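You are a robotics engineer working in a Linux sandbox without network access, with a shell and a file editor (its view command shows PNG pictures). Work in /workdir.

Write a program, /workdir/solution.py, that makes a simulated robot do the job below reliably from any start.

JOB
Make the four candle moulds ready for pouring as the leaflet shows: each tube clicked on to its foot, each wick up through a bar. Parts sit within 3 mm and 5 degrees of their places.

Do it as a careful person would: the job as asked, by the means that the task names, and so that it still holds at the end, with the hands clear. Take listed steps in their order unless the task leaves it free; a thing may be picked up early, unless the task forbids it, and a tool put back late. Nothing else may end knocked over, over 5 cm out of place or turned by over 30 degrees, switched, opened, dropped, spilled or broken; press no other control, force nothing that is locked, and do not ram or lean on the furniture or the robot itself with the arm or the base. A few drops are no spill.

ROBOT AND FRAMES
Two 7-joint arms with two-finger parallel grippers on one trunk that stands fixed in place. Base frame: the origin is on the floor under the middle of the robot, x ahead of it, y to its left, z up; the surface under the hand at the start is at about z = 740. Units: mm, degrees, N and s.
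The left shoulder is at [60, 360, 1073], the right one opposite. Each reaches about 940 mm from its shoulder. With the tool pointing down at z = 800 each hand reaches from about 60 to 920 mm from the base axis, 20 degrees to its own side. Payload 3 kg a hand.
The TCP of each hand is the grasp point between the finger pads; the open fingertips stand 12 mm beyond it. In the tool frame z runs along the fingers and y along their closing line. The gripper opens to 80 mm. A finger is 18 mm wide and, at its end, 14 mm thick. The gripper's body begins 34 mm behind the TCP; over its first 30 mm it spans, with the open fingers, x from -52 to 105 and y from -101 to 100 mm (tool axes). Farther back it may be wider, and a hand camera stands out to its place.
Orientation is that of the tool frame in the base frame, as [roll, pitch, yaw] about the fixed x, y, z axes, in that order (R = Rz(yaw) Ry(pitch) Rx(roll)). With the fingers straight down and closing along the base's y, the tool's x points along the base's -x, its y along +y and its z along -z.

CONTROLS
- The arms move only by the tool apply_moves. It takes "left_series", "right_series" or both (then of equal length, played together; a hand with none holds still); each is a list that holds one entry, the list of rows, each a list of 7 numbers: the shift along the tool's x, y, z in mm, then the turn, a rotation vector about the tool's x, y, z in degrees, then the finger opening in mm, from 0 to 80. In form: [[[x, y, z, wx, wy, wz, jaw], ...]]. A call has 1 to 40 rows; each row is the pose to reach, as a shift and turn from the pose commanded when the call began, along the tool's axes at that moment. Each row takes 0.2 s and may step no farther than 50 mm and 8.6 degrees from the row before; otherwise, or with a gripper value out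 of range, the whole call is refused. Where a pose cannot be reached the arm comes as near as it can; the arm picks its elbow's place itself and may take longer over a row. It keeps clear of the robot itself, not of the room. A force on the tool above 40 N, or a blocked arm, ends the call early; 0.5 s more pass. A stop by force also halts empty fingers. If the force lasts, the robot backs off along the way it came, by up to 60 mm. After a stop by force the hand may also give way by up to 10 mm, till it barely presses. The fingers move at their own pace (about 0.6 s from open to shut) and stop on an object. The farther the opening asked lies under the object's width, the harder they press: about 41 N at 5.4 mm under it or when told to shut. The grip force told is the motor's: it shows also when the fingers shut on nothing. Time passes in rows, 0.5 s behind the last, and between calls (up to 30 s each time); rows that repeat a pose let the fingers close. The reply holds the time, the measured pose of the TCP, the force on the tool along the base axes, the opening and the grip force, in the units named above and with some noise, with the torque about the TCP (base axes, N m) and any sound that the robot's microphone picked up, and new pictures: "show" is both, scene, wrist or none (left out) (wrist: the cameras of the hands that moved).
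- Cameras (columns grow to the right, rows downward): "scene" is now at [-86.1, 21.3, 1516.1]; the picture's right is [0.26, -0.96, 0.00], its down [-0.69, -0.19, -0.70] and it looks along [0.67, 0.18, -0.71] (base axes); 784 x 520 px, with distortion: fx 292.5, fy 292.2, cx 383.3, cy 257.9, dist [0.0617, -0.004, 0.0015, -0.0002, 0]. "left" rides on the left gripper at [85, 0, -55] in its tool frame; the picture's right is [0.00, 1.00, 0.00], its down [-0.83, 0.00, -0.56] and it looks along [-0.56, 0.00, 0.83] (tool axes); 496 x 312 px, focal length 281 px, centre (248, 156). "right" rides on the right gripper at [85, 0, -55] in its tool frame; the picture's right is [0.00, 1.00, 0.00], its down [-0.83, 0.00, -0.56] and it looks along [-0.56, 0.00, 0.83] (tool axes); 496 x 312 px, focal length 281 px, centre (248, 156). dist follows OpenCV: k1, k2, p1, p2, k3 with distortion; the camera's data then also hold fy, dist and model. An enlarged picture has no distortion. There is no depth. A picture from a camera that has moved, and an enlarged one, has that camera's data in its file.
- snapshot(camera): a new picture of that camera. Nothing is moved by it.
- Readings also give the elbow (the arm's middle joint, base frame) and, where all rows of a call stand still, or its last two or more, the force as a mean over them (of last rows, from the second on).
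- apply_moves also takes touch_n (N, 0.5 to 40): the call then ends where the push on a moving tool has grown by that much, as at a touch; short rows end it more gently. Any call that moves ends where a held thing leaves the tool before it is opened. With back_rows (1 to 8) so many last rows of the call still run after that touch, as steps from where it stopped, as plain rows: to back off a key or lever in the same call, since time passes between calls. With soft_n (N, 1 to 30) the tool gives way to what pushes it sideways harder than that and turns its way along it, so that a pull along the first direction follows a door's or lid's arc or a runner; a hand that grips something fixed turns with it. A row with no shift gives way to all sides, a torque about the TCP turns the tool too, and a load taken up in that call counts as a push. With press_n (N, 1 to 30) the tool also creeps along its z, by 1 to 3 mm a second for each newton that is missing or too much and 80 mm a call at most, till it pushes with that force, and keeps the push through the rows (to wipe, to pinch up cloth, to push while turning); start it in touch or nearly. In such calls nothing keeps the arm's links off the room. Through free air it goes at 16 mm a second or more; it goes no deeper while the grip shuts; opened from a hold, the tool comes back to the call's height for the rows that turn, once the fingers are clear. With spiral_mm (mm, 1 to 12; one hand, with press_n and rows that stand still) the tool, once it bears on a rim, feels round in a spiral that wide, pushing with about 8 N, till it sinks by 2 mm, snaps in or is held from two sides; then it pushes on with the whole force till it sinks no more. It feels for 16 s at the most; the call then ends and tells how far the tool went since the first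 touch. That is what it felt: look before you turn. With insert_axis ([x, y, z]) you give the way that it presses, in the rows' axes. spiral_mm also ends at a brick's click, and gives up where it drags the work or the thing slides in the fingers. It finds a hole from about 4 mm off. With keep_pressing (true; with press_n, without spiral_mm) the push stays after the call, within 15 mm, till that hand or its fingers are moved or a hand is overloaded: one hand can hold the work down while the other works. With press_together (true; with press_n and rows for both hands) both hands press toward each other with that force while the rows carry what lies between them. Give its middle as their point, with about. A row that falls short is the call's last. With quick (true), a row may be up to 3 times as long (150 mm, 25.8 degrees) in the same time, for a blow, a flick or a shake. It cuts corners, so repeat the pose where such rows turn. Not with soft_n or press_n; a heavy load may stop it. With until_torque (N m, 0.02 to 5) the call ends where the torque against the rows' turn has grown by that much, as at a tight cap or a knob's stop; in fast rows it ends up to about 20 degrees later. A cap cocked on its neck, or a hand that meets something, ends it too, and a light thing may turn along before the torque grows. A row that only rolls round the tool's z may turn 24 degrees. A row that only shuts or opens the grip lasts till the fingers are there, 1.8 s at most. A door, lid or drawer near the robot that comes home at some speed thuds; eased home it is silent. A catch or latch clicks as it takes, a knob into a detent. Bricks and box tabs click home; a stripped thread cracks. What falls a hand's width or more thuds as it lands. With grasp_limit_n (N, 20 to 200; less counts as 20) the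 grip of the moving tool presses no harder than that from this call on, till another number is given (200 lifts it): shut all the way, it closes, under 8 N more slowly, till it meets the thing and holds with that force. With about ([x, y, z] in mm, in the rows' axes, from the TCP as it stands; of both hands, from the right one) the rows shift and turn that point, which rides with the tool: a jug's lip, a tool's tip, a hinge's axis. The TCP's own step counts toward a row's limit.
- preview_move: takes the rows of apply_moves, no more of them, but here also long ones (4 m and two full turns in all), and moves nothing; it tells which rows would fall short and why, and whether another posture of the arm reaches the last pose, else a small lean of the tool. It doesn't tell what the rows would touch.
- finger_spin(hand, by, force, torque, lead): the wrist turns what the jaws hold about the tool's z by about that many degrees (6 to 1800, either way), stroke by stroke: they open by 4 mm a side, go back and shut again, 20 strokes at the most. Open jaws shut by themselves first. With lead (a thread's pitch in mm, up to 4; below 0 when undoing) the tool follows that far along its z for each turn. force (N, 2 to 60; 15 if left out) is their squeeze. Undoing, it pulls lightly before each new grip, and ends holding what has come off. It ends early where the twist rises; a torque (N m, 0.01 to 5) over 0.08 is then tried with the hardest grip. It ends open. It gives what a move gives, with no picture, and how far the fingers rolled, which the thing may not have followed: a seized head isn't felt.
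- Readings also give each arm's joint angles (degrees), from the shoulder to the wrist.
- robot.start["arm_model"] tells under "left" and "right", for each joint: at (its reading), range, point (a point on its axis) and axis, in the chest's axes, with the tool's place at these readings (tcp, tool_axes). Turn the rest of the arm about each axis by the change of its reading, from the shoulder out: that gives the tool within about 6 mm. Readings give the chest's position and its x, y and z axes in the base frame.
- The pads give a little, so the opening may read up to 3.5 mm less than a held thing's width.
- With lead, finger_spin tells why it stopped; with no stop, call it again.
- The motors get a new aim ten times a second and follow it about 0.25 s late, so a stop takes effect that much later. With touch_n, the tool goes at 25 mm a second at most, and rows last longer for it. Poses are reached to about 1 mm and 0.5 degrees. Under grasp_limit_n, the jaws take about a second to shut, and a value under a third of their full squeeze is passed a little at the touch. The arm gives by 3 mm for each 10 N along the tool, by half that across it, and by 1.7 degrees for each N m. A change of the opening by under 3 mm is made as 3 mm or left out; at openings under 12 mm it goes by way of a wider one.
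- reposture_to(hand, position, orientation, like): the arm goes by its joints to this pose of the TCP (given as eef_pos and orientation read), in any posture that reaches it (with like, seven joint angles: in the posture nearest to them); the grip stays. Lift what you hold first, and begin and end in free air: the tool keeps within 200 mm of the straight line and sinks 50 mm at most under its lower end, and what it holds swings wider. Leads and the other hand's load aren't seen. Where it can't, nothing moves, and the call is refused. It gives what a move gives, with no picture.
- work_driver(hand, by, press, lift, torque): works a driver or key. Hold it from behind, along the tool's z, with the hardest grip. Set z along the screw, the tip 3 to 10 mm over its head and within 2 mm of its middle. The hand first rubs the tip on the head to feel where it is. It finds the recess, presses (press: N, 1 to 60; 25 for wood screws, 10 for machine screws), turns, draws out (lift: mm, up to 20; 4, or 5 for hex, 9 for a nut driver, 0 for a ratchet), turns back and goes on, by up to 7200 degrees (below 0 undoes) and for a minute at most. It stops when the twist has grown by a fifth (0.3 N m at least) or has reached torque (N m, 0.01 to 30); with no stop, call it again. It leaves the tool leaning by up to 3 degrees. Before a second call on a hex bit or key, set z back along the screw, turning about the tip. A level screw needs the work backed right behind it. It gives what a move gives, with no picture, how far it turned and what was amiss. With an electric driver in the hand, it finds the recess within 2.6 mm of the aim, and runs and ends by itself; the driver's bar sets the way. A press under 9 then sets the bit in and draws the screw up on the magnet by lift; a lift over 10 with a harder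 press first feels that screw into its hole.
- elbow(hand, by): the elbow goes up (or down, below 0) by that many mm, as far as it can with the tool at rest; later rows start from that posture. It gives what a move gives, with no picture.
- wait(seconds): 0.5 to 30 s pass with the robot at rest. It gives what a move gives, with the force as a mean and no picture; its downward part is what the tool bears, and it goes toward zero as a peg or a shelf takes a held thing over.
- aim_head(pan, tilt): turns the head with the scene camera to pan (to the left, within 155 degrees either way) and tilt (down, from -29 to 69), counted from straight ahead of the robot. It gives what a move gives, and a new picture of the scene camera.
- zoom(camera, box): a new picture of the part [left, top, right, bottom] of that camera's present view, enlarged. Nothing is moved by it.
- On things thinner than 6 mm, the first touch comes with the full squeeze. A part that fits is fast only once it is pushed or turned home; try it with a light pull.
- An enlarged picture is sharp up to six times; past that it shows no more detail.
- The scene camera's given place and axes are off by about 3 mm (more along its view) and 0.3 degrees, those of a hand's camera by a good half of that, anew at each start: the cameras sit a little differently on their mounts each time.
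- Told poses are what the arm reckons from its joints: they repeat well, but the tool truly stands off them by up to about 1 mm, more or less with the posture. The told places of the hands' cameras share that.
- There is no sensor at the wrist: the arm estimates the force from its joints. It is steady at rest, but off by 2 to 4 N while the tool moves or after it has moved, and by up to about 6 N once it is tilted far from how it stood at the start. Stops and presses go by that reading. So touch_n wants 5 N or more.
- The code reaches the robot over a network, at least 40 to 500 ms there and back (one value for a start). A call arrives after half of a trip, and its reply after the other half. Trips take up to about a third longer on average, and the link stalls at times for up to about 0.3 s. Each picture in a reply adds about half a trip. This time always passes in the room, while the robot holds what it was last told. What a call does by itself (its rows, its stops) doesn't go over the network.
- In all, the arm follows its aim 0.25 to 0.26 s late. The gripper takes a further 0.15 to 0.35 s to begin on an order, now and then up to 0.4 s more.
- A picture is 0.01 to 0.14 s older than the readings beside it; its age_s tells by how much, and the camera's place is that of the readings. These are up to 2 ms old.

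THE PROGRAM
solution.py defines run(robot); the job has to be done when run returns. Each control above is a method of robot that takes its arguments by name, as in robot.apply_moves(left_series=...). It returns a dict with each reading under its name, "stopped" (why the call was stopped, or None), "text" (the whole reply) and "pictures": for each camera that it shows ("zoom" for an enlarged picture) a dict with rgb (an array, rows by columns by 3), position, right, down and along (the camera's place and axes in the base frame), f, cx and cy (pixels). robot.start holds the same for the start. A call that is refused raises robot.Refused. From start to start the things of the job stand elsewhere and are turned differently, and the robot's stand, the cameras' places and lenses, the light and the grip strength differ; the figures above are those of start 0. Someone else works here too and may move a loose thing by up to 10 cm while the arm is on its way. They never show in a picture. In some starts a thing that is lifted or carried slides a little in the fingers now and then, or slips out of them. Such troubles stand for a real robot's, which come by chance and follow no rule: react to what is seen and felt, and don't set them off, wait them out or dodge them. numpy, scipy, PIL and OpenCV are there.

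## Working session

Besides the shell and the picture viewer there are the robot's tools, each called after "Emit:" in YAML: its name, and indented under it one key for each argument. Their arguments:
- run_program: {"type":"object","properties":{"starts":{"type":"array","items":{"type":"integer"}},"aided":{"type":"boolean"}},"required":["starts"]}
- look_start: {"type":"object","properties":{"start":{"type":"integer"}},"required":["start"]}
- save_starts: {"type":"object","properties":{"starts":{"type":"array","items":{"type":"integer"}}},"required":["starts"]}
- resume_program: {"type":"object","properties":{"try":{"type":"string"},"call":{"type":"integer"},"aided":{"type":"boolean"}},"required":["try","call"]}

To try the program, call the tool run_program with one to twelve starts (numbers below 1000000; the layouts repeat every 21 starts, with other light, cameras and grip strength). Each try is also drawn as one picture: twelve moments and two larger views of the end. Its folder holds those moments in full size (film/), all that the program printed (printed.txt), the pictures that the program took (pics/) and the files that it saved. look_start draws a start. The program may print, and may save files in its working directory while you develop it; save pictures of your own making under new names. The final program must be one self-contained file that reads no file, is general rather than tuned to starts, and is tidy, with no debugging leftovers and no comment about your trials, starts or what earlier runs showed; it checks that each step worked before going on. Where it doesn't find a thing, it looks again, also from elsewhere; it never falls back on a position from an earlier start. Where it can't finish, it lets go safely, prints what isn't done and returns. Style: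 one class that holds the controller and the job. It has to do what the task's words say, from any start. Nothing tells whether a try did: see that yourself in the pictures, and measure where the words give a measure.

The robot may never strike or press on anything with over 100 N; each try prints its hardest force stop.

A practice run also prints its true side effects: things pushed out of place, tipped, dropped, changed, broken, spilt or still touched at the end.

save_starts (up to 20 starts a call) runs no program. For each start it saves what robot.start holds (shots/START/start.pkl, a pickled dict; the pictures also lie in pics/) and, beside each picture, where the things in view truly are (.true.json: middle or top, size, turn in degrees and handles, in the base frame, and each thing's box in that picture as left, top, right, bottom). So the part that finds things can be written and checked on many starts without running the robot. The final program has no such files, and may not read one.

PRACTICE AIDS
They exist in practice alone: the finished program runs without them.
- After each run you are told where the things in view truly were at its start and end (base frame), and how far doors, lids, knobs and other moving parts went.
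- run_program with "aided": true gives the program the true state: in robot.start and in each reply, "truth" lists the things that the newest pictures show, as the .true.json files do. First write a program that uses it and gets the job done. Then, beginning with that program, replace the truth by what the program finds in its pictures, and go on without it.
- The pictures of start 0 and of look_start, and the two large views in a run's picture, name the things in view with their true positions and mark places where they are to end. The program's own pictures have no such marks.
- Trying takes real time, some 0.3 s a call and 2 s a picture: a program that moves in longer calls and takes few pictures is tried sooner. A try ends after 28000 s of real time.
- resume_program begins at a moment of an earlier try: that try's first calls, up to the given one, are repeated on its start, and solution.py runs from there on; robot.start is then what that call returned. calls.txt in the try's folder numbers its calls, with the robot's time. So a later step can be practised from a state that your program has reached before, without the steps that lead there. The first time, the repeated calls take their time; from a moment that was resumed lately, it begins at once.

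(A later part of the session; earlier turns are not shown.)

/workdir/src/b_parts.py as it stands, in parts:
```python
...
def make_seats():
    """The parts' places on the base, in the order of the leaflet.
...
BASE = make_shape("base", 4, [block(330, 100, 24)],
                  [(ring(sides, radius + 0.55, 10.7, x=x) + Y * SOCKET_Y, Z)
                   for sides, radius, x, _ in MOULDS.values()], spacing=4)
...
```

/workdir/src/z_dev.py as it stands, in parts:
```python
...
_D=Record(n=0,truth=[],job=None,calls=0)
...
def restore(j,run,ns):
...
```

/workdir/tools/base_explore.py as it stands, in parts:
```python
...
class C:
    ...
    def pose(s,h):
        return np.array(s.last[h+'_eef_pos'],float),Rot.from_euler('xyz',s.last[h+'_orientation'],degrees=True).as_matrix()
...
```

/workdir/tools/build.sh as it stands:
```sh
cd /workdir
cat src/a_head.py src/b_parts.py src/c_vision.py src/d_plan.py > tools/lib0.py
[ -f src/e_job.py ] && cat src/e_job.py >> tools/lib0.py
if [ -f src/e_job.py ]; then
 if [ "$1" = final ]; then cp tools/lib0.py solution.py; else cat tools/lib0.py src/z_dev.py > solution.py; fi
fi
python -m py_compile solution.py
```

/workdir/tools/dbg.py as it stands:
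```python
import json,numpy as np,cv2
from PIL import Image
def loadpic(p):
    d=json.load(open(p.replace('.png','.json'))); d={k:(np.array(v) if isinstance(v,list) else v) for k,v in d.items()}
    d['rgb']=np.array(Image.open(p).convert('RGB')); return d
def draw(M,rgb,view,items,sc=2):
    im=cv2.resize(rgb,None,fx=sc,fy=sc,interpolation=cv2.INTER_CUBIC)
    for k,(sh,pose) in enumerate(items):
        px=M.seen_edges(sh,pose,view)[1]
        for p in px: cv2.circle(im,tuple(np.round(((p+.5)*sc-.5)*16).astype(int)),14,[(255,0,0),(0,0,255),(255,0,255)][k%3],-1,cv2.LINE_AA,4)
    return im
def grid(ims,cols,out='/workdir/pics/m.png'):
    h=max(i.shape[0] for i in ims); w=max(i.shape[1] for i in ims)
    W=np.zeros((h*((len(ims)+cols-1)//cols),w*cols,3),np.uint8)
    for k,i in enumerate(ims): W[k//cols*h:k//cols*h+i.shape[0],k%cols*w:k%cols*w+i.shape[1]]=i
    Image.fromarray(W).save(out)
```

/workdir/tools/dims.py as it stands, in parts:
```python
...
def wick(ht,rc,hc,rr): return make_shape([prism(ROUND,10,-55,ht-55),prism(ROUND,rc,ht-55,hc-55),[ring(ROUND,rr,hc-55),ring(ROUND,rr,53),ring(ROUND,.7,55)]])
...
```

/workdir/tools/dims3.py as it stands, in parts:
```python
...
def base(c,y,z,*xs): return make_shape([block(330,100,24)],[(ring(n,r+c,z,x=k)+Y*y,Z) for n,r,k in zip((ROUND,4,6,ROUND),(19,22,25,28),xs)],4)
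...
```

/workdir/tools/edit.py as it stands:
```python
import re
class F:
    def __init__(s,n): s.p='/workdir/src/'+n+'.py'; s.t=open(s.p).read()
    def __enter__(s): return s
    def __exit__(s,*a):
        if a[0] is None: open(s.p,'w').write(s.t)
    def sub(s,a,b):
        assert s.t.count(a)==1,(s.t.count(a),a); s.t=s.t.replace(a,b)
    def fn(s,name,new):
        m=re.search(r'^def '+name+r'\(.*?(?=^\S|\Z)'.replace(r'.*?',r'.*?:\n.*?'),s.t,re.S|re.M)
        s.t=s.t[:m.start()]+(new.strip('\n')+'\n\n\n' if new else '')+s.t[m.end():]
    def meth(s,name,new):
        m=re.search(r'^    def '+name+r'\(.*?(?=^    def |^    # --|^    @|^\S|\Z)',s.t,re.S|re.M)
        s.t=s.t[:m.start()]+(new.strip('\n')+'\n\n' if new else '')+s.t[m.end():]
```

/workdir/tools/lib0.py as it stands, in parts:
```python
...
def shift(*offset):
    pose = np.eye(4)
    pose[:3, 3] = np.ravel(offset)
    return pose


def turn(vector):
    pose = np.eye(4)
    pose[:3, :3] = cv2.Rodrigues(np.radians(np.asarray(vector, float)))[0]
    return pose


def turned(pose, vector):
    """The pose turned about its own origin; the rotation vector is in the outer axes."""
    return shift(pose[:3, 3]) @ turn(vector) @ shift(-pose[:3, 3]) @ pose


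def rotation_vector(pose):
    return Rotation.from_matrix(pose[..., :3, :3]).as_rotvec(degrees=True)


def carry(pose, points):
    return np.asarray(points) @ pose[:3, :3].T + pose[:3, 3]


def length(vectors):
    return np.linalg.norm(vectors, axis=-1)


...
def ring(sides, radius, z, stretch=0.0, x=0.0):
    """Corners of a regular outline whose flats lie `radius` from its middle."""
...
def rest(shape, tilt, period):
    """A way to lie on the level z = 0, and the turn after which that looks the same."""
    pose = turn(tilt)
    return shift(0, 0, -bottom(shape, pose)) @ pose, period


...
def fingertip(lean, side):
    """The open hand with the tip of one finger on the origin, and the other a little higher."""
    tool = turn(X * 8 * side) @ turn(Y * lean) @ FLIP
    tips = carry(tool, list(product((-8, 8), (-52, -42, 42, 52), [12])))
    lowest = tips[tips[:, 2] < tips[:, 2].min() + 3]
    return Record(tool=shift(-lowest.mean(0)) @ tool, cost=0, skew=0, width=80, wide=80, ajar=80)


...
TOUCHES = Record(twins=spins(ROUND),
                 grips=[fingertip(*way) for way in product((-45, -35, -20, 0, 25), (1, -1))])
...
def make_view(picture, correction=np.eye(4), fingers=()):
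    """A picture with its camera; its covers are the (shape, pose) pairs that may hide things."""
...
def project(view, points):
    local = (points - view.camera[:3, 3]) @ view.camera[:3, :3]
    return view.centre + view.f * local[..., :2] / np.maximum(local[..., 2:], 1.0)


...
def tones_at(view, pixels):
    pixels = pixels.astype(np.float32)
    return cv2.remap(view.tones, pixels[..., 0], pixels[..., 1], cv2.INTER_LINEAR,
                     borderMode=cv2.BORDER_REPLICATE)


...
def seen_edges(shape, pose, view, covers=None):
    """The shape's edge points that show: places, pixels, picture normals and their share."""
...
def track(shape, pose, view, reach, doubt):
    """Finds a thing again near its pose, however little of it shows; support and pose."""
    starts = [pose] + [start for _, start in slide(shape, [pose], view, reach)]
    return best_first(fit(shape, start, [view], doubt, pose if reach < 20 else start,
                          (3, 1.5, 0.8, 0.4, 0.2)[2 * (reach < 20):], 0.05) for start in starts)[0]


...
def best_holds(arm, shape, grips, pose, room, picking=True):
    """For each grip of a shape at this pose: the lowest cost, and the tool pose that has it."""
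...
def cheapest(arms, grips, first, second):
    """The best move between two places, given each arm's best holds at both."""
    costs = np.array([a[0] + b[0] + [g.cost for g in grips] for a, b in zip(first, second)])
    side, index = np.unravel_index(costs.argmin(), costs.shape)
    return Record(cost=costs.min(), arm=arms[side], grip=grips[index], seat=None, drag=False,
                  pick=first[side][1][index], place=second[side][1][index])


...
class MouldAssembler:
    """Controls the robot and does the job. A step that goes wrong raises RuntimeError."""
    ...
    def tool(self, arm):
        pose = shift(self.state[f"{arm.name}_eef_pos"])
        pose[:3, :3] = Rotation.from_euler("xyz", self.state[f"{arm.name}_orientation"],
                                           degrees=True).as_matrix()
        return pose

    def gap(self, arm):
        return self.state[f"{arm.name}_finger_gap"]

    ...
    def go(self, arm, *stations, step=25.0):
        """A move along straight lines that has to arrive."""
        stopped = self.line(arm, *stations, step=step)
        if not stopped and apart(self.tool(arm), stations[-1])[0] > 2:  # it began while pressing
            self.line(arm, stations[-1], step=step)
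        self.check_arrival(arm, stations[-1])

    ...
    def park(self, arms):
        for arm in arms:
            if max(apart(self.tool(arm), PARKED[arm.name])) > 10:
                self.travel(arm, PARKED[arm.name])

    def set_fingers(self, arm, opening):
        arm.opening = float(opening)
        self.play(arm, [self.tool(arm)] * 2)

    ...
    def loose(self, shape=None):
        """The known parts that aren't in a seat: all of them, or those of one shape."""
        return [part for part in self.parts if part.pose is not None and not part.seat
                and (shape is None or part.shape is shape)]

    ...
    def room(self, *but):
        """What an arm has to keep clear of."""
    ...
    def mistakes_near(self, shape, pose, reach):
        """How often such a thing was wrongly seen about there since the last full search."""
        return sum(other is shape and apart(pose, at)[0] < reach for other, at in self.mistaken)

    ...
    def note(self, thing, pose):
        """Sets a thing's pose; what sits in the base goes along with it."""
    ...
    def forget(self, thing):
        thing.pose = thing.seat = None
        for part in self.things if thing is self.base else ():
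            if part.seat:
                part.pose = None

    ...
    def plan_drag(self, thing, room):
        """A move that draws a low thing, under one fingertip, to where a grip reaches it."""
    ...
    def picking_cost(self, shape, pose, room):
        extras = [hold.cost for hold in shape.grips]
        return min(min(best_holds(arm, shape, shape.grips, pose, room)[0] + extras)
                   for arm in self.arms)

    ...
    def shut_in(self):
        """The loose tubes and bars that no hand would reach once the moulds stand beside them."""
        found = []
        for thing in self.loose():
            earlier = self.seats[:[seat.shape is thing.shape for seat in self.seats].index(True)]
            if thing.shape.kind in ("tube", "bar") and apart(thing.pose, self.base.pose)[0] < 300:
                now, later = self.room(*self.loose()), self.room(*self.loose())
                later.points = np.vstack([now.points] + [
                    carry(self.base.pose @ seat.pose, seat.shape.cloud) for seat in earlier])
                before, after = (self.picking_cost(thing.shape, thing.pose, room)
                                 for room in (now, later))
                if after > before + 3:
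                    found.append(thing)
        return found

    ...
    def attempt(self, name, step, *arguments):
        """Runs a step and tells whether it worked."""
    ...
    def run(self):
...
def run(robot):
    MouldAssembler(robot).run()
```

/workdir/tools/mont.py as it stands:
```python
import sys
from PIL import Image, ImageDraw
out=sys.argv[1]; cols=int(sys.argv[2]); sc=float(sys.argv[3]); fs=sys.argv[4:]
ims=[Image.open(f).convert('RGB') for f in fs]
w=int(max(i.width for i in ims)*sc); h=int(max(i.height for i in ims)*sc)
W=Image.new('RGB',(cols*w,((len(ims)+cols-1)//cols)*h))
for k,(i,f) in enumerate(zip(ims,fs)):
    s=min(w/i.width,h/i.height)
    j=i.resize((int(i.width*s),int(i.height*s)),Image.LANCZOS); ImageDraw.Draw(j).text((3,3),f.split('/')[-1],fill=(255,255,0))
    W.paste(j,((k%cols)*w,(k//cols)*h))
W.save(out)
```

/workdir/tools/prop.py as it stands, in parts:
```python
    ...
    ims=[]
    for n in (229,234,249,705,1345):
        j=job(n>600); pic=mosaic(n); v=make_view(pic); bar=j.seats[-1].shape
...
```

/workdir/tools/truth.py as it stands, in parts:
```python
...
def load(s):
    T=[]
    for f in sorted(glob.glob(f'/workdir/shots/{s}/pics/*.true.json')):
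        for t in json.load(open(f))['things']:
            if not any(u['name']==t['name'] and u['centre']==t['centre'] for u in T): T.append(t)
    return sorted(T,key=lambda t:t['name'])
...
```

```bash
cd /workdir && python - <<'E'
import sys; sys.path.insert(0,'tools')
from edit import F
with F('a_head') as f:
    f.sub("odd_rests=[])","odd_rests=[], rare_rests=[])")
with F('b_parts') as f:
    f.sub('''    shape.odd_rests = [rest(shape, X * 32, 360), rest(shape, X * 90, 180)]
''','''    shape.odd_rests = [rest(shape, X * 32, 360), rest(shape, X * 90, 180)]
    shape.rare_rests = [rest(shape, rotation_vector(turn(Y * pitch) @ turn(X * roll)), 360)
                        for pitch, roll in product((20, 36), (0, -35, 35, 90))]
''')
with F('c_vision') as f:
    f.sub('''def settle_wick(''','''def is_propped_bar(shape, pose):
    return shape.kind == "bar" and abs(pose[2, 0]) > 0.2


def settle_wick(''')
    f.sub('''        tilted += [flat @ turn(X * a) for a in (-40, -25, 25, 40, 90)]
''','''        tilted += [flat @ turn(X * a) for a in (-40, -25, 25, 40, 90)]
    if is_propped_bar(shape, pose):
        tilted += [turned(pose, twist) @ turn(X * a)
                   for twist in (0 * Z, *ring(4, 10, 0)) for a in range(0, 180, 30)]
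''')
    f.sub('''                if shape.kind == "wick":  # it may bridge a step''','''                if shape.kind == "wick" or is_propped_bar(shape, pose):  # it may bridge a step''')
with F('e_job') as f:
    f.sub('''            rests = shape.rests if usual else shape.odd_rests
''','''            rare = shape.rare_rests if view.fingers else []  # from afar, too much looks like them
            rests = shape.rests if usual else shape.odd_rests + rare
''')
E
bash tools/build.sh; sed -i "s/\[('odd',bar.odd_rests)\]+.*:$/[('all',bar.odd_rests+bar.rare_rests)]:/; s/for n in (229,234,249,705,1345)/for n in (229,234)/; s/r\[:2\]/r[:4]/" tools/prop.py; python tools/prop.py 2>&1 | sed 's/np.float64//g'; tools/lg 212 >/dev/null; grep '^== bar of the wide' runs/038_start212/log.txt
cat > src/exp.py <<'E'
def experiment(j):
    for a in j.arms:
        a.opening=j.gap(a)
        if j.tool(a)[2,3]<1000: j.go(a,shift(50*Z)@j.tool(a))
        j.set_fingers(a,80.0)
    restore(j,RUN,range(12)); j.first_survey=lambda:None; rng=np.random.default_rng(SEED)
    for k in range(4):
        t=min(j.loose(j.seats[12].shape),key=lambda t:abs(t.pose[1,3])); room=j.room(t)
        H=lambda p,k:[best_holds(a,t.shape,t.shape.grips,p,room,k) for a in j.arms]
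        here=H(t.pose,True)
        for _ in range(30):
            goal=j.base.pose@shift(rng.uniform(-160,160),-50-rng.uniform(8,24),20)@turn(Z*(90+rng.uniform(-45,45)))
            if KDTree(room.points[room.points[:,2]>768]).query(carry(goal,t.shape.cloud))[0].min()<5: continue
            there=H(goal,False)
            if np.isfinite(cheapest(j.arms,t.shape.grips,here,there).cost): break
        j.plan=lambda *a:cheapest(j.arms,t.shape.grips,H(t.pose,True),there)
        j.attempt('stage',j.bring,t,None); del j.plan
        j.forget(t); j.move=None; j.park(j.arms); j.robot.snapshot(camera='scene')
        print('!!! STAGED',goal[:3,3],[(x['centre'],x['tilt']) for x in _D.truth if x['name']=='wick bar' and length(x['centre']-goal[:3,3])<60],'c%d'%_D.calls)
        for i,s in enumerate(j.seats): s.tries=0 if i==12+k else 99
        for b in j.loose(): b.tries=50
        t.tries=0
        j.attempt('rec',j.recover,j.seats[12+k]); j.run()
RUN='038_start212'; SEED=1
E
```

```text
229 all 2.6s [((0.46), [647, -293, 757], 25, True), ((0.39), [703, -60, 769], 83, True), ((0.38), [710, -53, 771], 94, True), ((0.38), [715, -55, 749], 90, True)]
   truth fit 0.44 [710.02 -52.38 764.  ] [ 51.15 -22.4   44.11] True True
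234 all 2.9s [((0.36), [708, -54, 769], 90, True), ((0.33), [704, 29, 768], 89, True), ((0.3), [713, -54, 749], 89, True), ((0.3), [708, 148, 749], 92, True)]
   truth fit 0.37 [709.52 -51.66 763.85] [ 56.15 -13.62  43.09] True True
== bar of the wide mould t588 call 403 cpu65
```

Emit:
resume_program:
  try: "038_start212"
  call: 405
  aided: true

```text
start 212: the program ran to its end; ended at 1917 s after 929 calls; force stops 0; side effects: none; picture: runs/043_start212/film.png
truly, at the start (base frame, mm): mould base middle [721.0, 183.0, 752.0], turned -89.0 degrees; slim mould foot middle [750.0, 552.0, 761.0], turned -28.0 degrees; tabbed wick middle [631.0, 585.0, 806.0], turned -80.0 degrees; wick bar middle [808.0, -135.0, 753.0], turned 94.0 degrees; square mould foot middle [800.0, 638.0, 761.0], turned -66.0 degrees; tabbed wick middle [640.0, 530.0, 806.0], turned -80.0 degrees; wick bar middle [584.0, 48.0, 745.0], turned -148.0 degrees; hexagon mould foot middle [747.0, 464.0, 761.0], turned -58.0 degrees; tabbed wick middle [650.0, 474.0, 806.0], turned -80.0 degrees; wick bar middle [567.0, 228.0, 745.0], turned -35.0 degrees; wide mould foot middle [733.0, 793.0, 753.0], turned 146.0 degrees; tabbed wick middle [659.0, 419.0, 806.0], turned -80.0 degrees; wick bar middle [724.0, -322.0, 745.0], turned 18.0 degrees; slim mould tube middle [893.0, -338.0, 788.0], turned 64.0 degrees; square mould tube middle [803.0, -75.0, 789.0], turned -78.0 degrees; hexagon mould tube middle [715.0, -94.0, 784.0], turned -78.0 degrees
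truly, at the end (base frame, mm): mould base middle [721.0, 183.0, 752.0], turned -89.0 degrees; slim mould foot middle [724.0, 306.0, 769.0], turned -86.0 degrees; tabbed wick middle [724.0, 306.0, 833.0], turned -108.0 degrees; wick bar middle [726.0, 145.0, 851.0], turned -89.0 degrees; square mould foot middle [725.0, 226.0, 769.0], turned -179.0 degrees; tabbed wick middle [725.0, 226.0, 833.0], turned -111.0 degrees; wick bar middle [726.0, 61.0, 841.0], turned -89.0 degrees; hexagon mould foot middle [726.0, 144.0, 769.0], turned 151.0 degrees; tabbed wick middle [726.0, 145.0, 833.0], turned -102.0 degrees; wick bar middle [726.0, 226.0, 861.0], turned 91.0 degrees; wide mould foot middle [727.0, 60.0, 769.0], turned 82.0 degrees; tabbed wick middle [727.0, 60.0, 833.0], turned -117.0 degrees; wick bar middle [521.0, 80.0, 745.0], turned -46.0 degrees; slim mould tube middle [892.0, -347.0, 788.0], turned 69.0 degrees; square mould tube middle [725.0, 226.0, 815.0], turned -179.0 degrees; hexagon mould tube middle [726.0, 144.0, 810.0], turned -149.0 degrees
```

```bash
cd /workdir && tools/lg 212 | grep -E '!!!|stock.*bar|identify bar|NONE|END|Not done|ready|Error|Trace|press_n' | cut -c1-150 | head -60
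```

```text
 identify bar 0.87 [583.8 48.7 744.9] tilt0.0 yaw32.0 d[0.6 0.8 0.9] r[0.6 0.4 -0.2] E[-0.2 0.7 -0.1] yaw-148 tilt0 #001
!!! STAGED [646.7 178.4 771.2] [([648.0 177.0 759.0] 25)] c36
 stock c65 #008 bar[685 168 773]t28s54(E41)
 identify bar 0.43 [682.4 167.7 779] tilt15.7 yaw93.2 d[-2.5 0.2 6.2] r[-12.6 -24.9 4.8] E[34.4 -9.3 20] yaw140 tilt25 #009
 identify bar 0.39 [679.2 165.8 777.2] tilt12.9 yaw89.5 d[-3.2 -1.9 -1.8] r[3.3 -7 -2] E[31.2 -11.2 18.2] yaw140 tilt25 #012
 stock c83 #013 bar[652 181 749]t90s61(E11)
 identify bar 0.58 [648.1 177.1 753] tilt180.0 yaw-40.3 d[-3.5 -3.7 4] r[68.7 -58.8 0.2] E[0.1 0.1 -6] yaw140 tilt25 #014
Not done: bar of the hexagon mould bar of the square mould bar of the slim mould
 identify bar 0.81 [807.7 -134.5 753] tilt0.0 yaw-86.2 d[0.3 0.3 0] r[0 0 0] E[-0.3 0.5 0] yaw94 tilt0 #035
!!! STAGED [659.6 38.9 772.2] [([658.0 41.0 762.0] 27)] c165
 stock c216 #045 bar[565 227 753]t0(E8)
 stock c230 #047 bar[657 41 763]t27s70
 identify bar 0.93 [657.7 41.4 761.5] tilt27.0 yaw171.2 d[0.2 0.3 -1.2] r[0.6 -0.2 -0.5] E[-0.3 0.4 -0.5] yaw-9 tilt27 #048
Not done: bar of the square mould bar of the slim mould
 identify bar 0.82 [566.3 228.7 745] tilt0.0 yaw-35.0 d[0.8 1.3 -8] r[0 0 -0.1] E[-0.7 0.7 0] yaw-35 tilt0 #058
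!!! STAGED [657.3 78.3 772.1] [([654.0 75.0 761.0] 25)] c282
 stock c288 #062 bar[650 70 745]t3s45(E17)
 identify bar 0.84 [652.6 74.8 761.3] tilt26.6 yaw7.4 d[2.8 4.9 15.8] r[-6.6 -26.5 9.1] E[-1.4 -0.2 0.3] yaw-173 tilt25 #063
Not done: bar of the slim mould
 identify bar 0.91 [724.3 -322.1 745] tilt0.0 yaw17.6 d[0.8 0.8 0] r[0 0 0] E[0.3 -0.1 0] yaw18 tilt0 #073
!!! STAGED [648.8 237.1 772] [([649.0 238.0 760.0] 25)] c338
 stock c344 #077 bar[649 239 762]t23s62
 identify bar 0.67 [643.4 239.8 766.2] tilt21.5 yaw153.3 d[-5.8 1.1 4.2] r[4.4 1.2 1.2] E[-5.6 1.8 6.2] yaw-27 tilt25 #078
!!! c344 bar of the slim mould: it does not go home
 identify bar 0.87 [519.1 80.1 745] tilt0.0 yaw135.0 d[-0.8 0.4 -0.1] r[0.3 -0.2 0.1] E[-0.9 0.1 0] yaw-45 tilt0 #098
!!! c417 bar of the slim mould: it does not go home
 identify bar 0.87 [520.3 80.5 745] tilt0.0 yaw134.7 d[0.8 0.3 -0.3] r[-0.3 -0.3 -0.1] E[-0.7 0.5 0] yaw-45 tilt0 #116
!!! c495 bar of the slim mould: it does not go home
 identify bar 0.88 [520.9 79.7 745] tilt0.0 yaw134.7 d[0.1 0.7 -0.4] r[0 0 -0.3] E[-1.1 0.7 0] yaw-45 tilt0 #134
!!! c572 bar of the slim mould: it does not go home
 identify bar 0.89 [520.8 80.6 745] tilt0.0 yaw135.1 d[0.2 0.5 -0.5] r[0 0 -0.2] E[-0.2 0.6 0] yaw-45 tilt0 #152
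!!! c647 bar of the slim mould: it slipped out of the fingers
 stock c664 #155 bar[523 96 749]t90s67
 stock c670 #156 bar[531 97 760]t60(E14)
 identify bar 0.63 [523.2 95.4 751.5] tilt99.3 yaw-25.6 d[-8.3 -1.4 -8] r[33.3 -21.2 -0.7] E[0.2 0.4 2.5] yaw-25 tilt90 #157
 identify bar 0.79 [440 39.7 744.9] tilt180.0 yaw-0.2 d[-0.4 0.1 -4.1] r[31.7 0.1 -0.1] E[0 0.7 -0.1] yaw0 tilt180 #161
!!! c670 bar of the slim mould: it does not go home
 identify bar 0.86 [519.6 80.5 745] tilt180.0 yaw-45.2 d[-0.6 0.8 -0.2] r[0.2 0.1 -0.3] E[-0.4 0.5 0] yaw-45 tilt180 #179
!!! c768 bar of the slim mould: it does not go home
 identify bar 0.89 [518.6 80.6 744.9] tilt180.0 yaw-44.6 d[-0.9 0.4 0] r[-0.1 0.1 0.4] E[-0.4 -0.4 -32.1] yaw-45 tilt177 #199
!!! c849 bar of the slim mould: it does not go home
Not done: bar of the slim mould
END t1917 calls 927 cpu 133
```

```bash
cd /workdir && mv src/exp.py src/exp_prop.txt && python - <<'E'
import sys; sys.path.insert(0,'tools')
from edit import F
with F('e_job') as f:
    f.sub('''        if self.mistakes_near(shape, pose, 25) > 1:
            return False
''','''        if self.mistakes_near(shape, pose, 25) > 1:
            return False
        if is_propped_bar(shape, pose):  # something has to hold its upper half
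            cloud = carry(pose, shape.cloud)
            if KDTree(self.room().points).query(cloud[cloud[:, 2] > pose[2, 3]])[0].min() > 12:
                return False
''')
E
bash tools/build.sh; P=runs/042_start234/pics; python tools/mont.py /tmp/m1.png 5 0.5 $(ls $P/*_zoom.png | tail -15)
```

```text
(no output)
```

View /tmp/m1.png

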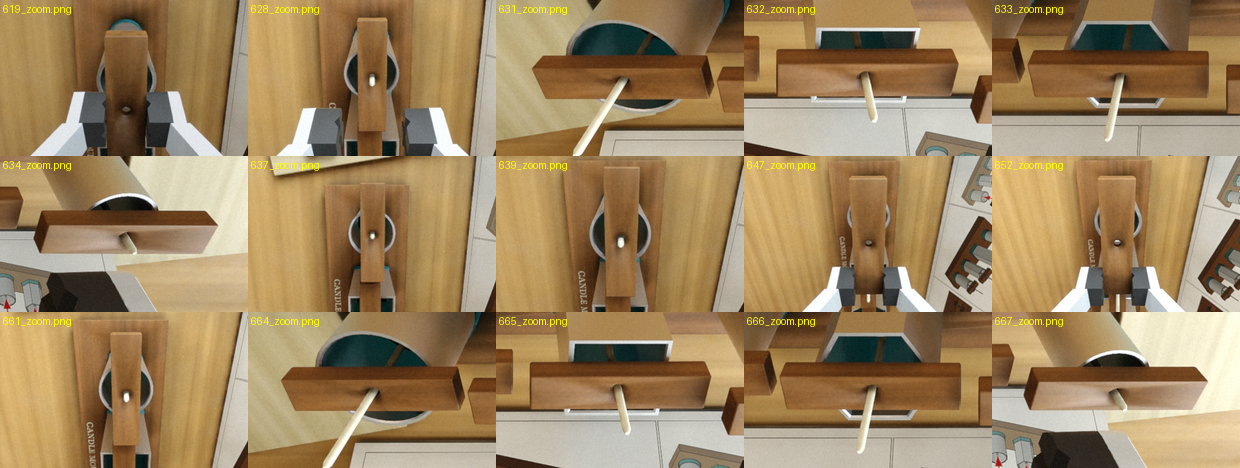

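```bash
cd /workdir && sed -n '/^def wick_shape/,/odd_rests/p' src/b_parts.py; cat > /tmp/stub.py <<'E'
import sys; sys.path.insert(0,'/workdir/tools')
from replay import *
from dbg import loadpic
seats=make_seats(); s=seats[-1]; wick=s.below[1]
B={234:(715,130.5),231:(765,80),238:(765,130.5),243:(715,130.5),245:(715,180),246:(765,230),247:(715,180),248:(715,280),271:(715,180)}
for st,b in B.items():
    base=shift(*b,752)@turn(Z*-90)
    fs=sorted(glob.glob(f'/workdir/runs/042_start{st}/pics/*_zoom.png'))
    for f in fs[-5:]+([fs[-10]] if st==234 else []):
        v=make_view(loadpic(f))
        if length(project(v,(base@s.pose)[:3,3])-v.size/2)>70: continue
        v.covers=[(BASE,base)]+[(x.shape,base@x.pose) for x in seats if x is not wick]
        sc,p=track(wick.shape,base@wick.pose,v,3,(2,2,2,.5,.5,.5)); e=seen_edges(wick.shape,p,v)
        tip=carry(base@wick.pose,[Z*53])[0]; bar=carry(base@s.pose,[(x,0,5) for x in (-20,-14,14,20)])
        g=lambda P:tones_at(v,project(v,np.array(P))[None])[0]@(1,-1,-1)
        print(st,f[-12:-9],'%.2f'%sc,len(e[0]),'%.3f'%e[3],'pale %.2f'%(g(tip+ring(8,1.5,0)).max()-np.median(g(bar))))
E
python /tmp/stub.py
```

```text
def wick_shape():
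    collar = [ring(ROUND, 3.05, -53.6), ring(ROUND, 2.5, -47.5)]
    rod = prism(ROUND, 1.6, -47.5, 53) + [ring(ROUND, 0.8, 55)]
    shape = make_shape("wick", ROUND, [prism(ROUND, 10.1, -55, -53.6), collar, rod], spacing=1.5)
    shape.twins = spins(ROUND)
    shape.rests = [rest(shape, X * 0, 9)]
    shape.odd_rests = [rest(shape, X * a, 360) for a in (94.5, 104, 114)]  # the tab may lie high
234 661 0.62 26 0.135 pale 1.41
234 667 0.50 25 0.096 pale 0.68
234 634 0.52 24 0.092 pale 0.80
231 611 0.63 28 0.121 pale 1.47
231 614 0.56 29 0.111 pale 0.51
238 618 0.60 25 0.114 pale 1.41
238 621 0.58 28 0.107 pale 0.16
243 590 0.59 27 0.121 pale 1.40
243 594 0.50 29 0.111 pale 0.34
245 571 0.63 28 0.121 pale 1.40
245 576 0.32 26 0.099 pale 0.57
246 616 0.60 25 0.107 pale 0.22
246 619 0.54 27 0.103 pale 0.25
247 585 0.64 28 0.123 pale 1.35
247 589 0.59 23 0.088 pale 0.67
248 623 0.61 26 0.139 pale 1.48
248 627 0.49 26 0.100 pale 0.50
271 595 0.64 27 0.127 pale 1.41
271 600 0.53 25 0.095 pale 0.54
```

```bash
cd /workdir && ls src/exp.py 2>&1; bash tools/build.sh
```

```text
ls: cannot access 'src/exp.py': No such file or directory
```

Emit:
run_program:
  starts: [257,278,299,268]
  aided: true

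```text
start 257: the program ran to its end; ended at 2062 s after 1293 calls; force stops 0; side effects: none; picture: runs/044_start257/film.png
truly, at the start (base frame, mm): mould base middle [765.0, 130.0, 752.0], turned -90.0 degrees; slim mould foot middle [774.0, 507.0, 761.0], turned -80.0 degrees; tabbed wick middle [677.0, 530.0, 806.0], turned -80.0 degrees; wick bar middle [863.0, 158.0, 745.0], turned -113.0 degrees; square mould foot middle [654.0, 212.0, 753.0], turned -120.0 degrees; tabbed wick middle [686.0, 474.0, 806.0], turned -80.0 degrees; wick bar middle [652.0, -296.0, 753.0], turned 173.0 degrees; hexagon mould foot middle [787.0, 352.0, 761.0], turned -79.0 degrees; tabbed wick middle [696.0, 419.0, 806.0], turned -80.0 degrees; wick bar middle [733.0, -64.0, 751.0], turned 19.0 degrees; wide mould foot middle [832.0, 575.0, 761.0], turned 59.0 degrees; tabbed wick middle [705.0, 364.0, 806.0], turned -80.0 degrees; wick bar middle [755.0, -342.0, 750.0], turned 60.0 degrees; slim mould tube middle [549.0, -2.0, 788.0], turned -133.0 degrees; square mould tube middle [854.0, -125.0, 789.0], turned -78.0 degrees; hexagon mould tube middle [753.0, -129.0, 784.0], turned 92.0 degrees
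truly, at the end (base frame, mm): mould base middle [765.0, 130.0, 752.0], turned -90.0 degrees; slim mould foot middle [769.0, 253.0, 769.0], turned -76.0 degrees; tabbed wick middle [769.0, 253.0, 833.0], turned -110.0 degrees; wick bar middle [770.0, 91.0, 851.0], turned -90.0 degrees; square mould foot middle [770.0, 173.0, 769.0], turned 180.0 degrees; tabbed wick middle [769.0, 173.0, 833.0], turned -102.0 degrees; wick bar middle [771.0, 7.0, 841.0], turned 90.0 degrees; hexagon mould foot middle [770.0, 92.0, 769.0], turned 150.0 degrees; tabbed wick middle [770.0, 91.0, 833.0], turned -98.0 degrees; wick bar middle [712.0, -51.0, 764.0], turned 44.0 degrees; wide mould foot middle [771.0, 7.0, 769.0], turned 19.0 degrees; tabbed wick middle [771.0, 7.0, 833.0], turned -116.0 degrees; wick bar middle [770.0, 173.0, 861.0], turned -90.0 degrees; slim mould tube middle [769.0, 253.0, 822.0], turned -110.0 degrees; square mould tube middle [770.0, 173.0, 815.0], turned 0.0 degrees; hexagon mould tube middle [770.0, 92.0, 810.0], turned 30.0 degrees

start 278: the program ran to its end; ended at 1032 s after 594 calls; force stops 0; side effects: none; picture: runs/044_start278/film.png
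truly, at the start (base frame, mm): mould base middle [765.0, 130.0, 752.0], turned -90.0 degrees; slim mould foot middle [774.0, 507.0, 761.0], turned -80.0 degrees; tabbed wick middle [677.0, 530.0, 806.0], turned -80.0 degrees; wick bar middle [863.0, 158.0, 745.0], turned -113.0 degrees; square mould foot middle [654.0, 212.0, 753.0], turned -120.0 degrees; tabbed wick middle [686.0, 474.0, 806.0], turned -80.0 degrees; wick bar middle [652.0, -296.0, 753.0], turned 173.0 degrees; hexagon mould foot middle [787.0, 352.0, 761.0], turned -79.0 degrees; tabbed wick middle [696.0, 419.0, 806.0], turned -80.0 degrees; wick bar middle [733.0, -64.0, 751.0], turned 19.0 degrees; wide mould foot middle [832.0, 575.0, 761.0], turned 59.0 degrees; tabbed wick middle [705.0, 364.0, 806.0], turned -80.0 degrees; wick bar middle [755.0, -342.0, 750.0], turned 60.0 degrees; slim mould tube middle [549.0, -2.0, 788.0], turned -133.0 degrees; square mould tube middle [854.0, -125.0, 789.0], turned -78.0 degrees; hexagon mould tube middle [753.0, -129.0, 784.0], turned 92.0 degrees
truly, at the end (base frame, mm): mould base middle [765.0, 130.0, 752.0], turned -90.0 degrees; slim mould foot middle [770.0, 253.0, 769.0], turned -76.0 degrees; wick bar middle [771.0, 92.0, 851.0], turned 90.0 degrees; square mould foot middle [771.0, 173.0, 769.0], turned -180.0 degrees; tabbed wick middle [771.0, 173.0, 833.0], turned -112.0 degrees; wick bar middle [770.0, 173.0, 861.0], turned 90.0 degrees; hexagon mould foot middle [770.0, 92.0, 769.0], turned 150.0 degrees; tabbed wick middle [770.0, 91.0, 833.0], turned -94.0 degrees; wick bar middle [770.0, 7.0, 841.0], turned -90.0 degrees; wide mould foot middle [771.0, 8.0, 769.0], turned 7.0 degrees; tabbed wick middle [770.0, 8.0, 833.0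], turned -117.0 degrees; wick bar middle [771.0, 253.0, 875.0], turned -90.0 degrees; slim mould tube middle [770.0, 253.0, 822.0], turned -108.0 degrees; square mould tube middle [771.0, 173.0, 815.0], turned 0.0 degrees; hexagon mould tube middle [770.0, 92.0, 810.0], turned 30.0 degrees; wide mould tube middle [771.0, 8.0, 805.0], turned -86.0 degrees

start 299: the program ran to its end; ended at 1003 s after 580 calls; force stops 0; side effects: none; picture: runs/044_start299/film.png
truly, at the start (base frame, mm): mould base middle [765.0, 130.0, 752.0], turned -90.0 degrees; slim mould foot middle [774.0, 507.0, 761.0], turned -80.0 degrees; tabbed wick middle [677.0, 529.0, 806.0], turned -80.0 degrees; wick bar middle [863.0, 157.0, 745.0], turned -113.0 degrees; square mould foot middle [654.0, 212.0, 753.0], turned -120.0 degrees; tabbed wick middle [687.0, 474.0, 806.0], turned -80.0 degrees; wick bar middle [652.0, -296.0, 753.0], turned 173.0 degrees; hexagon mould foot middle [787.0, 351.0, 761.0], turned -79.0 degrees; tabbed wick middle [696.0, 419.0, 806.0], turned -80.0 degrees; wick bar middle [733.0, -64.0, 751.0], turned 19.0 degrees; wide mould foot middle [833.0, 574.0, 761.0], turned 59.0 degrees; tabbed wick middle [706.0, 364.0, 806.0], turned -80.0 degrees; wick bar middle [755.0, -343.0, 750.0], turned 60.0 degrees; slim mould tube middle [549.0, -2.0, 788.0], turned -133.0 degrees; square mould tube middle [853.0, -125.0, 789.0], turned -78.0 degrees; hexagon mould tube middle [753.0, -129.0, 784.0], turned 92.0 degrees
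truly, at the end (base frame, mm): mould base middle [765.0, 130.0, 752.0], turned -90.0 degrees; slim mould foot middle [771.0, 253.0, 769.0], turned -70.0 degrees; tabbed wick middle [770.0, 253.0, 833.0], turned -117.0 degrees; wick bar middle [770.0, 91.0, 851.0], turned -90.0 degrees; square mould foot middle [770.0, 173.0, 769.0], turned 180.0 degrees; tabbed wick middle [770.0, 172.0, 833.0], turned -110.0 degrees; wick bar middle [771.0, 173.0, 861.0], turned 90.0 degrees; hexagon mould foot middle [770.0, 91.0, 769.0], turned 150.0 degrees; tabbed wick middle [770.0, 91.0, 833.0], turned -106.0 degrees; wick bar middle [770.0, 7.0, 841.0], turned -90.0 degrees; wide mould foot middle [770.0, 7.0, 769.0], turned 7.0 degrees; tabbed wick middle [770.0, 7.0, 833.0], turned -114.0 degrees; wick bar middle [770.0, 253.0, 875.0], turned -90.0 degrees; slim mould tube middle [771.0, 253.0, 822.0], turned -116.0 degrees; square mould tube middle [770.0, 173.0, 815.0], turned 0.0 degrees; hexagon mould tube middle [770.0, 91.0, 810.0], turned 30.0 degrees

start 268: the program ran to its end; ended at 674 s after 481 calls; force stops 0; side effects: none; picture: runs/044_start268/film.png
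truly, at the start (base frame, mm): mould base middle [715.0, 180.0, 752.0], turned -90.0 degrees; slim mould foot middle [715.0, 562.0, 761.0], turned -165.0 degrees; tabbed wick middle [617.0, 567.0, 806.0], turned -78.0 degrees; wick bar middle [558.0, 283.0, 745.0], turned -11.0 degrees; square mould foot middle [935.0, 446.0, 753.0], turned 134.0 degrees; tabbed wick middle [629.0, 512.0, 806.0], turned -78.0 degrees; wick bar middle [417.0, 71.0, 745.0], turned 32.0 degrees; hexagon mould foot middle [764.0, 431.0, 761.0], turned 100.0 degrees; tabbed wick middle [640.0, 457.0, 806.0], turned -78.0 degrees; wick bar middle [608.0, -268.0, 753.0], turned -114.0 degrees; wide mould foot middle [827.0, 560.0, 761.0], turned -155.0 degrees; tabbed wick middle [652.0, 402.0, 806.0], turned -78.0 degrees; wick bar middle [561.0, 156.0, 745.0], turned -146.0 degrees; slim mould tube middle [607.0, 15.0, 788.0], turned 18.0 degrees; square mould tube middle [758.0, -31.0, 789.0], turned 125.0 degrees; hexagon mould tube middle [686.0, -48.0, 784.0], turned -67.0 degrees
truly, at the end (base frame, mm): mould base middle [715.0, 180.0, 752.0], turned -90.0 degrees; slim mould foot middle [720.0, 303.0, 769.0], turned 146.0 degrees; tabbed wick middle [617.0, 567.0, 806.0], turned -78.0 degrees; wick bar middle [721.0, 142.0, 851.0], turned -90.0 degrees; square mould foot middle [987.0, 435.0, 753.0], turned 133.0 degrees; tabbed wick middle [720.0, 303.0, 833.0], turned -96.0 degrees; wick bar middle [720.0, 303.0, 875.0], turned -90.0 degrees; hexagon mould foot middle [720.0, 142.0, 769.0], turned 30.0 degrees; tabbed wick middle [721.0, 141.0, 833.0], turned -111.0 degrees; wick bar middle [608.0, -268.0, 753.0], turned -114.0 degrees; wide mould foot middle [720.0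, 58.0, 769.0], turned 89.0 degrees; tabbed wick middle [720.0, 58.0, 833.0], turned -109.0 degrees; wick bar middle [720.0, 58.0, 841.0], turned 90.0 degrees; slim mould tube middle [720.0, 303.0, 822.0], turned 56.0 degrees; square mould tube middle [758.0, -31.0, 789.0], turned 125.0 degrees; hexagon mould tube middle [720.0, 142.0, 810.0], turned 150.0 degrees
```

```bash
cd /workdir && W=130 tools/sm 257 278 299 268 | grep -vE 'REFUSED|inspect'; for s in 257 278 299 268; do echo "# $s"; tools/lg $s | grep -vE 'track|in_hand|height|settle|TEXT' | grep -B3 -A3 press_n | grep -E ' fit |identify' | cut -c1-70; done
```

```text
#### 257
 c175 r 42 {'press_n': 7 'insert_axis': [-0.337095258423082 -0.1553874594095747 0.9285588426195258]} at [592.6 -105.2 766.2] d[-2.
!!! c144 wick of the wide mould: it is not where it was seen
!!! c449 bar of the wide mould: it is not where it was seen
!!! c663 bar of the slim mould: it is not where it was seen
!!! c704 bar of the slim mould: it is not where it was seen
!!! c795 bar of the slim mould: no grip reaches it
!!! c879 bar of the slim mould: it is not where it was seen
!!! c969 bar of the slim mould: it is nowhere to be seen
!!! c1039 bar of the slim mould: it is not where it was seen
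!!! c1128 bar of the slim mould: it is nowhere to be seen
!!! c1198 bar of the slim mould: it is not where it was seen
Not done: bar of the slim mould
END t2062 calls 1291 cpu 396
#### 278
 c406 r 42 {'press_n': 7 'insert_axis': [-0.0 -0.1357155724343045 0.9907478404714437]} at [570.3 -51.7 769] d[0 -0.4 -0.3] r[-0.1 
END t1032 calls 592 cpu 113
#### 299
 c408 r 42 {'press_n': 7 'insert_axis': [0.006981260297961554 -0.13744119661051238 0.9904853252213899]} at [570.3 -50.7 769] d[-0.
END t1003 calls 578 cpu 106
#### 268
!!! c88 foot of the square mould: no grip reaches it
!!! c114 foot of the square mould: no grip reaches it
!!! c128 foot of the square mould: no grip reaches it
!!! c142 foot of the square mould: no grip reaches it
!!! c156 foot of the square mould: no grip reaches it
!!! c170 foot of the square mould: no grip reaches it
!!! c184 foot of the square mould: no grip reaches it
!!! c198 foot of the square mould: no grip reaches it
Not done: foot of the square mould wick of the square mould tube of the square mould bar of the square mould
END t674 calls 480 cpu 126
# 257
 fit bar 0.85 [733.7 -64.8 750.6] tilt28.5 yaw-161.2 d[0.1 -0.1 0] r[0
 identify bar 0.00 [611.1 -65.3 750.6] tilt28.5 yaw-161.2 d[0 0 0] r[0
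# 278
 fit bar 0.62 [733.3 -63.9 751.7] tilt28.2 yaw-161.0 d[-0.1 0 0] r[0 0
 identify bar 0.83 [624 -54.1 745.7] tilt0.0 yaw-167.5 d[10.7 9.7 -6] 
# 299
 fit bar 0.61 [733.2 -63.6 750.8] tilt28.1 yaw18.8 d[0.1 -0.1 0] r[0 0
 identify bar 0.78 [622.4 -53.7 745.1] tilt0.0 yaw12.1 d[9.4 9.3 -5.6]
# 268
```

```bash
cd /workdir && for s in 257 278; do tools/lg $s | grep -vE 'track|in_hand|height|settle|TEXT' | grep -B3 -A0 press_n | sed "s/{'press.*}//" | cut -c1-150; done; tools/lg 257 | awk '/press_n/{on=1} on' | grep -E 'stock.*bar|NONE|!!!|identify bar .*\[7[0-3][0-9.]* -[3-7]' | cut -c1-135 | head -40; echo; tools/sec 268 'foot of the square' | grep -E 'plan|identify|stock' | cut -c1-140 | head -12
```

```text
 plan right cost2.2 RELAY w80 pick [714 -105 780 21 -9 -106] place [594 -105 780 21 -12 -93] 3.7s
 fit bar 0.85 [733.7 -64.8 750.6] tilt28.5 yaw-161.2 d[0.1 -0.1 0] r[0 0 -0.1] E[0.7 -0.8 -0.4] yaw19 tilt28 #050
 c173 r 14 T7} at [715.2 -104.7 778.4] d[0.7 -0.4 10.3] r[0.5 -0.2 0.2] F [0.1 2.4 0.5] gap 80.1 TOUCH 
 c175 r 42  at [592.6 -105.2 766.2] d[-2.3 0.1 -12.2] r[-0.6 0.5 0.6] F [-0.1 2.9 0.6] gap 80.1 
 plan right cost0.2 RELAY w80 pick [690 -52 781 0 1 -53] place [570 -52 781 0 2 -51] 5.0s
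 fit bar 0.62 [733.3 -63.9 751.7] tilt28.2 yaw-161.0 d[-0.1 0 0] r[0 0 0] E[0.3 0.1 0.7] yaw19 tilt28 #126
 c404 r 15 T7} at [690.3 -51.8 769.3] d[0.2 0.5 2.3] r[0.1 -0.5 0.2] F [-1.0 -1.0 4.4] gap 79.9 
 c406 r 42  at [570.3 -51.7 769] d[0 -0.4 -0.3] r[-0.1 -0.3 0.2] F [2.1 -1.6 7.3] gap 79.9 
!!! c144 wick of the wide mould: it is not where it was seen
 stock c213 #055 bar[723 -51 745]t2s43(E22)
!!! c449 bar of the wide mould: it is not where it was seen
 stock c527 #145 bar[401 2 753]t0(E9)
 stock c541 #147 bar[400 -3 745]t0
 stock c686 #189 bar[740 112 808]t44s50(E57)
 plan NONE [740 112 807.9] tilt44.3 yaw-105.2
 plan NONE [787.8 116.5 773.9] tilt90.0 yaw-92.5
!!! c663 bar of the slim mould: it is not where it was seen
!!! c704 bar of the slim mould: it is not where it was seen
 plan NONE [800.9 218.6 772.1] tilt22.9 yaw-89.6
!!! c795 bar of the slim mould: no grip reaches it
 stock c803 #212 bar LOST
!!! c879 bar of the slim mould: it is not where it was seen
!!! c969 bar of the slim mould: it is nowhere to be seen
!!! c1039 bar of the slim mould: it is not where it was seen
!!! c1128 bar of the slim mould: it is nowhere to be seen
!!! c1198 bar of the slim mould: it is not where it was seen

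 plan left cost6.3 RELAY w80 pick [899 415 789 46 8 95] place [873 430 789 46 12 89] 1.1s
 identify foot 0.82 [935.2 445.9 753.6] t0.0 y-46.0 d[3.1 1.2 -0.8] r[1.4 -1.1 0.2] E[0.2 -0.1 0.6] y134 t0 #026
 plan left cost7.2 RELAY w80 pick [902 416 788 46 6 95] place [876 431 788 46 12 90] 1.3s
 identify foot 0.00 [935.2 445.9 753.6] t0.0 y-46.0 d[0 0 0] r[0 0 0] E[-51.8 10.9 0.6] y133 t0 #029
 stock c101 #030 foot[988 435 753]t0s61; wick[640 457 806]t0
 plan NONE [987.5 435.5 753.8] t0.4 y-46.5
 identify foot 0.75 [987.1 435.2 753.6] t0.0 y-46.6 d[-0.4 -0.3 -0.2] r[0.2 0.4 -0.1] E[0.1 0.2 0.6] y133 t0 #031
 plan NONE [987.1 435.2 753.6] t0.0 y-46.6
 plan NONE [987.1 435.2 753.6] t0.0 y-46.6
 plan NONE [987.1 435.2 753.6] t0.0 y-46.6
 stock c108 #032 wick[632 459 795]t0(E14)
 stock c114 #034 
```

```bash
cd /workdir && python - <<'E'
import sys; sys.path.insert(0,'tools')
from edit import F
with F('e_job') as f:
    f.sub('''                before, after = (self.picking_cost(thing.shape, thing.pose, room)
                                 for room in (now, later))
                if after > before + 3:
                    found.append(thing)
''','''                before, after, crowded = (self.picking_cost(thing.shape, thing.pose, room)
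                                          for room in (now, later, self.room(thing)))
                # a part that has to be dragged either way waits till its neighbours are gone
                if after > before + 3 and not (np.isinf(crowded) and self.plan_drag(thing, later)):
                    found.append(thing)
''')
E
bash tools/build.sh; cat > /tmp/l6.py <<'E'
import sys; sys.path.insert(0,'/workdir/tools')
from replay import *
def job(run,s,ns):
    j=MouldAssembler(Record(start=pickle.load(open(f'/workdir/shots/{s}/start.pkl','rb'))))
    for t,p in zip(j.things,pickle.load(open(f'/workdir/runs/{run}/things.pkl','rb'))): t.pose=p
    j.table=j.base.pose[2,3]-12
    for n in ns:
        s=j.seats[n]; t=j.loose(s.shape)[0]; t.seat=s; j.note(t,j.base.pose@s.pose)
    return j
if __name__=='__main__':
  j=job('044_start257',5,range(4)); print([t.pose[:3,3] for t in j.shut_in()])
  j=job('044_start268',16,range(2)); t=j.loose(j.seats[2].shape)[0]; room=j.room(t)
  for lean in (-45,-55,-62,-70,45,60):
    g=[fingertip(lean,s) for s in (1,-1)]
    ok=[x for x in range(900,1000,4) if np.isfinite(best_holds(j.arms[0],TOUCHES,g,shift(x,435,765.5),room)[0]).any()]
    print(lean,ok[-1:] )
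E
python /tmp/l6.py; sed -n '/^def postures/,/^def [a-z]/p' src/d_plan.py
```

```text
[array([863.87, 158.04, 744.87]), array([732.28, -63.72, 752.92])]
-45 [944]
-55 [952]
-62 [956]
-70 [920]
45 []
60 []
def postures(arm, tools):
    """How awkward each tool pose is (inf if it is out of reach), and its joint angles."""
    strain, angles = np.full(len(tools), np.inf), np.zeros((len(tools), 7))
    lean = swing(-Z, tools[:, :3, 2])
    across = Rotation.from_rotvec(-lean, degrees=True).apply(tools[:, :3, 1])
    wrist = tools[:, :3, 3] - 207 * tools[:, :3, 2] - arm.points[0]
    bearing = np.degrees(np.arctan2(wrist[:, 1], wrist[:, 0]))
    roll = arm.side * (np.degrees(np.arctan2(-across[:, 0], across[:, 1])) - bearing)
    near = (length(lean) < 85) & (length(wrist) < 808)
    if not near.any():
        return strain, angles
    goals, joints = tools[near], np.tile([0.0, 30, 0, 95, 0, 55, 0], (near.sum(), 1))
    joints[:, 0], joints[:, 6] = -arm.side * bearing[near], (roll[near] + 225) % 360 - 225
    easy = arm.limits + [[25], [-25]]
    easy[:, 2] = 0  # the elbow stays up unless another joint nears its end
    for damping in np.geomspace(0.02, 1e-5, 16):
        points, axes, tool = linkage(arm, joints)
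        error = np.hstack([np.degrees(goals[:, :3, 3] - tool[:, :3, 3]) / 300,
                           rotation_vector(goals @ inv(tool))])
        rates = np.dstack([np.cross(axes, tool[:, None, :3, 3] - points) / 300, axes])
        relief = (np.clip(joints, *easy) - joints) * (1, 1, 0.1, 1, 1, 1, 1.5)
        step = np.linalg.solve(rates @ rates.transpose(0, 2, 1) + damping * np.eye(7),
                               rates @ error[..., None] + damping * relief[..., None])[..., 0]
        joints += step / np.maximum(1, length(step) / 30)[:, None]
    slack = np.minimum(joints - arm.limits[0], arm.limits[1] - joints).min(1)
    spare = 719 - length(points[:, 4] - arm.points[0])
    cost = ((length(lean[near]) / 45) ** 2 + (joints[:, 6] / 250) ** 2 + (joints[:, 2] / 40) ** 2
            + 3 * np.maximum(1 - slack / 30, 0) + 3 * np.maximum(1 - spare / 40, 0) ** 2
            + np.maximum(1 - joints[:, 5] / 15, 0))
    strain[near] = np.where((length(error) < 0.2) & (slack > 8) & (spare > 3), cost, np.inf)
    angles[near] = joints
    return strain, angles


def wrist_balls(arm, joints):
```

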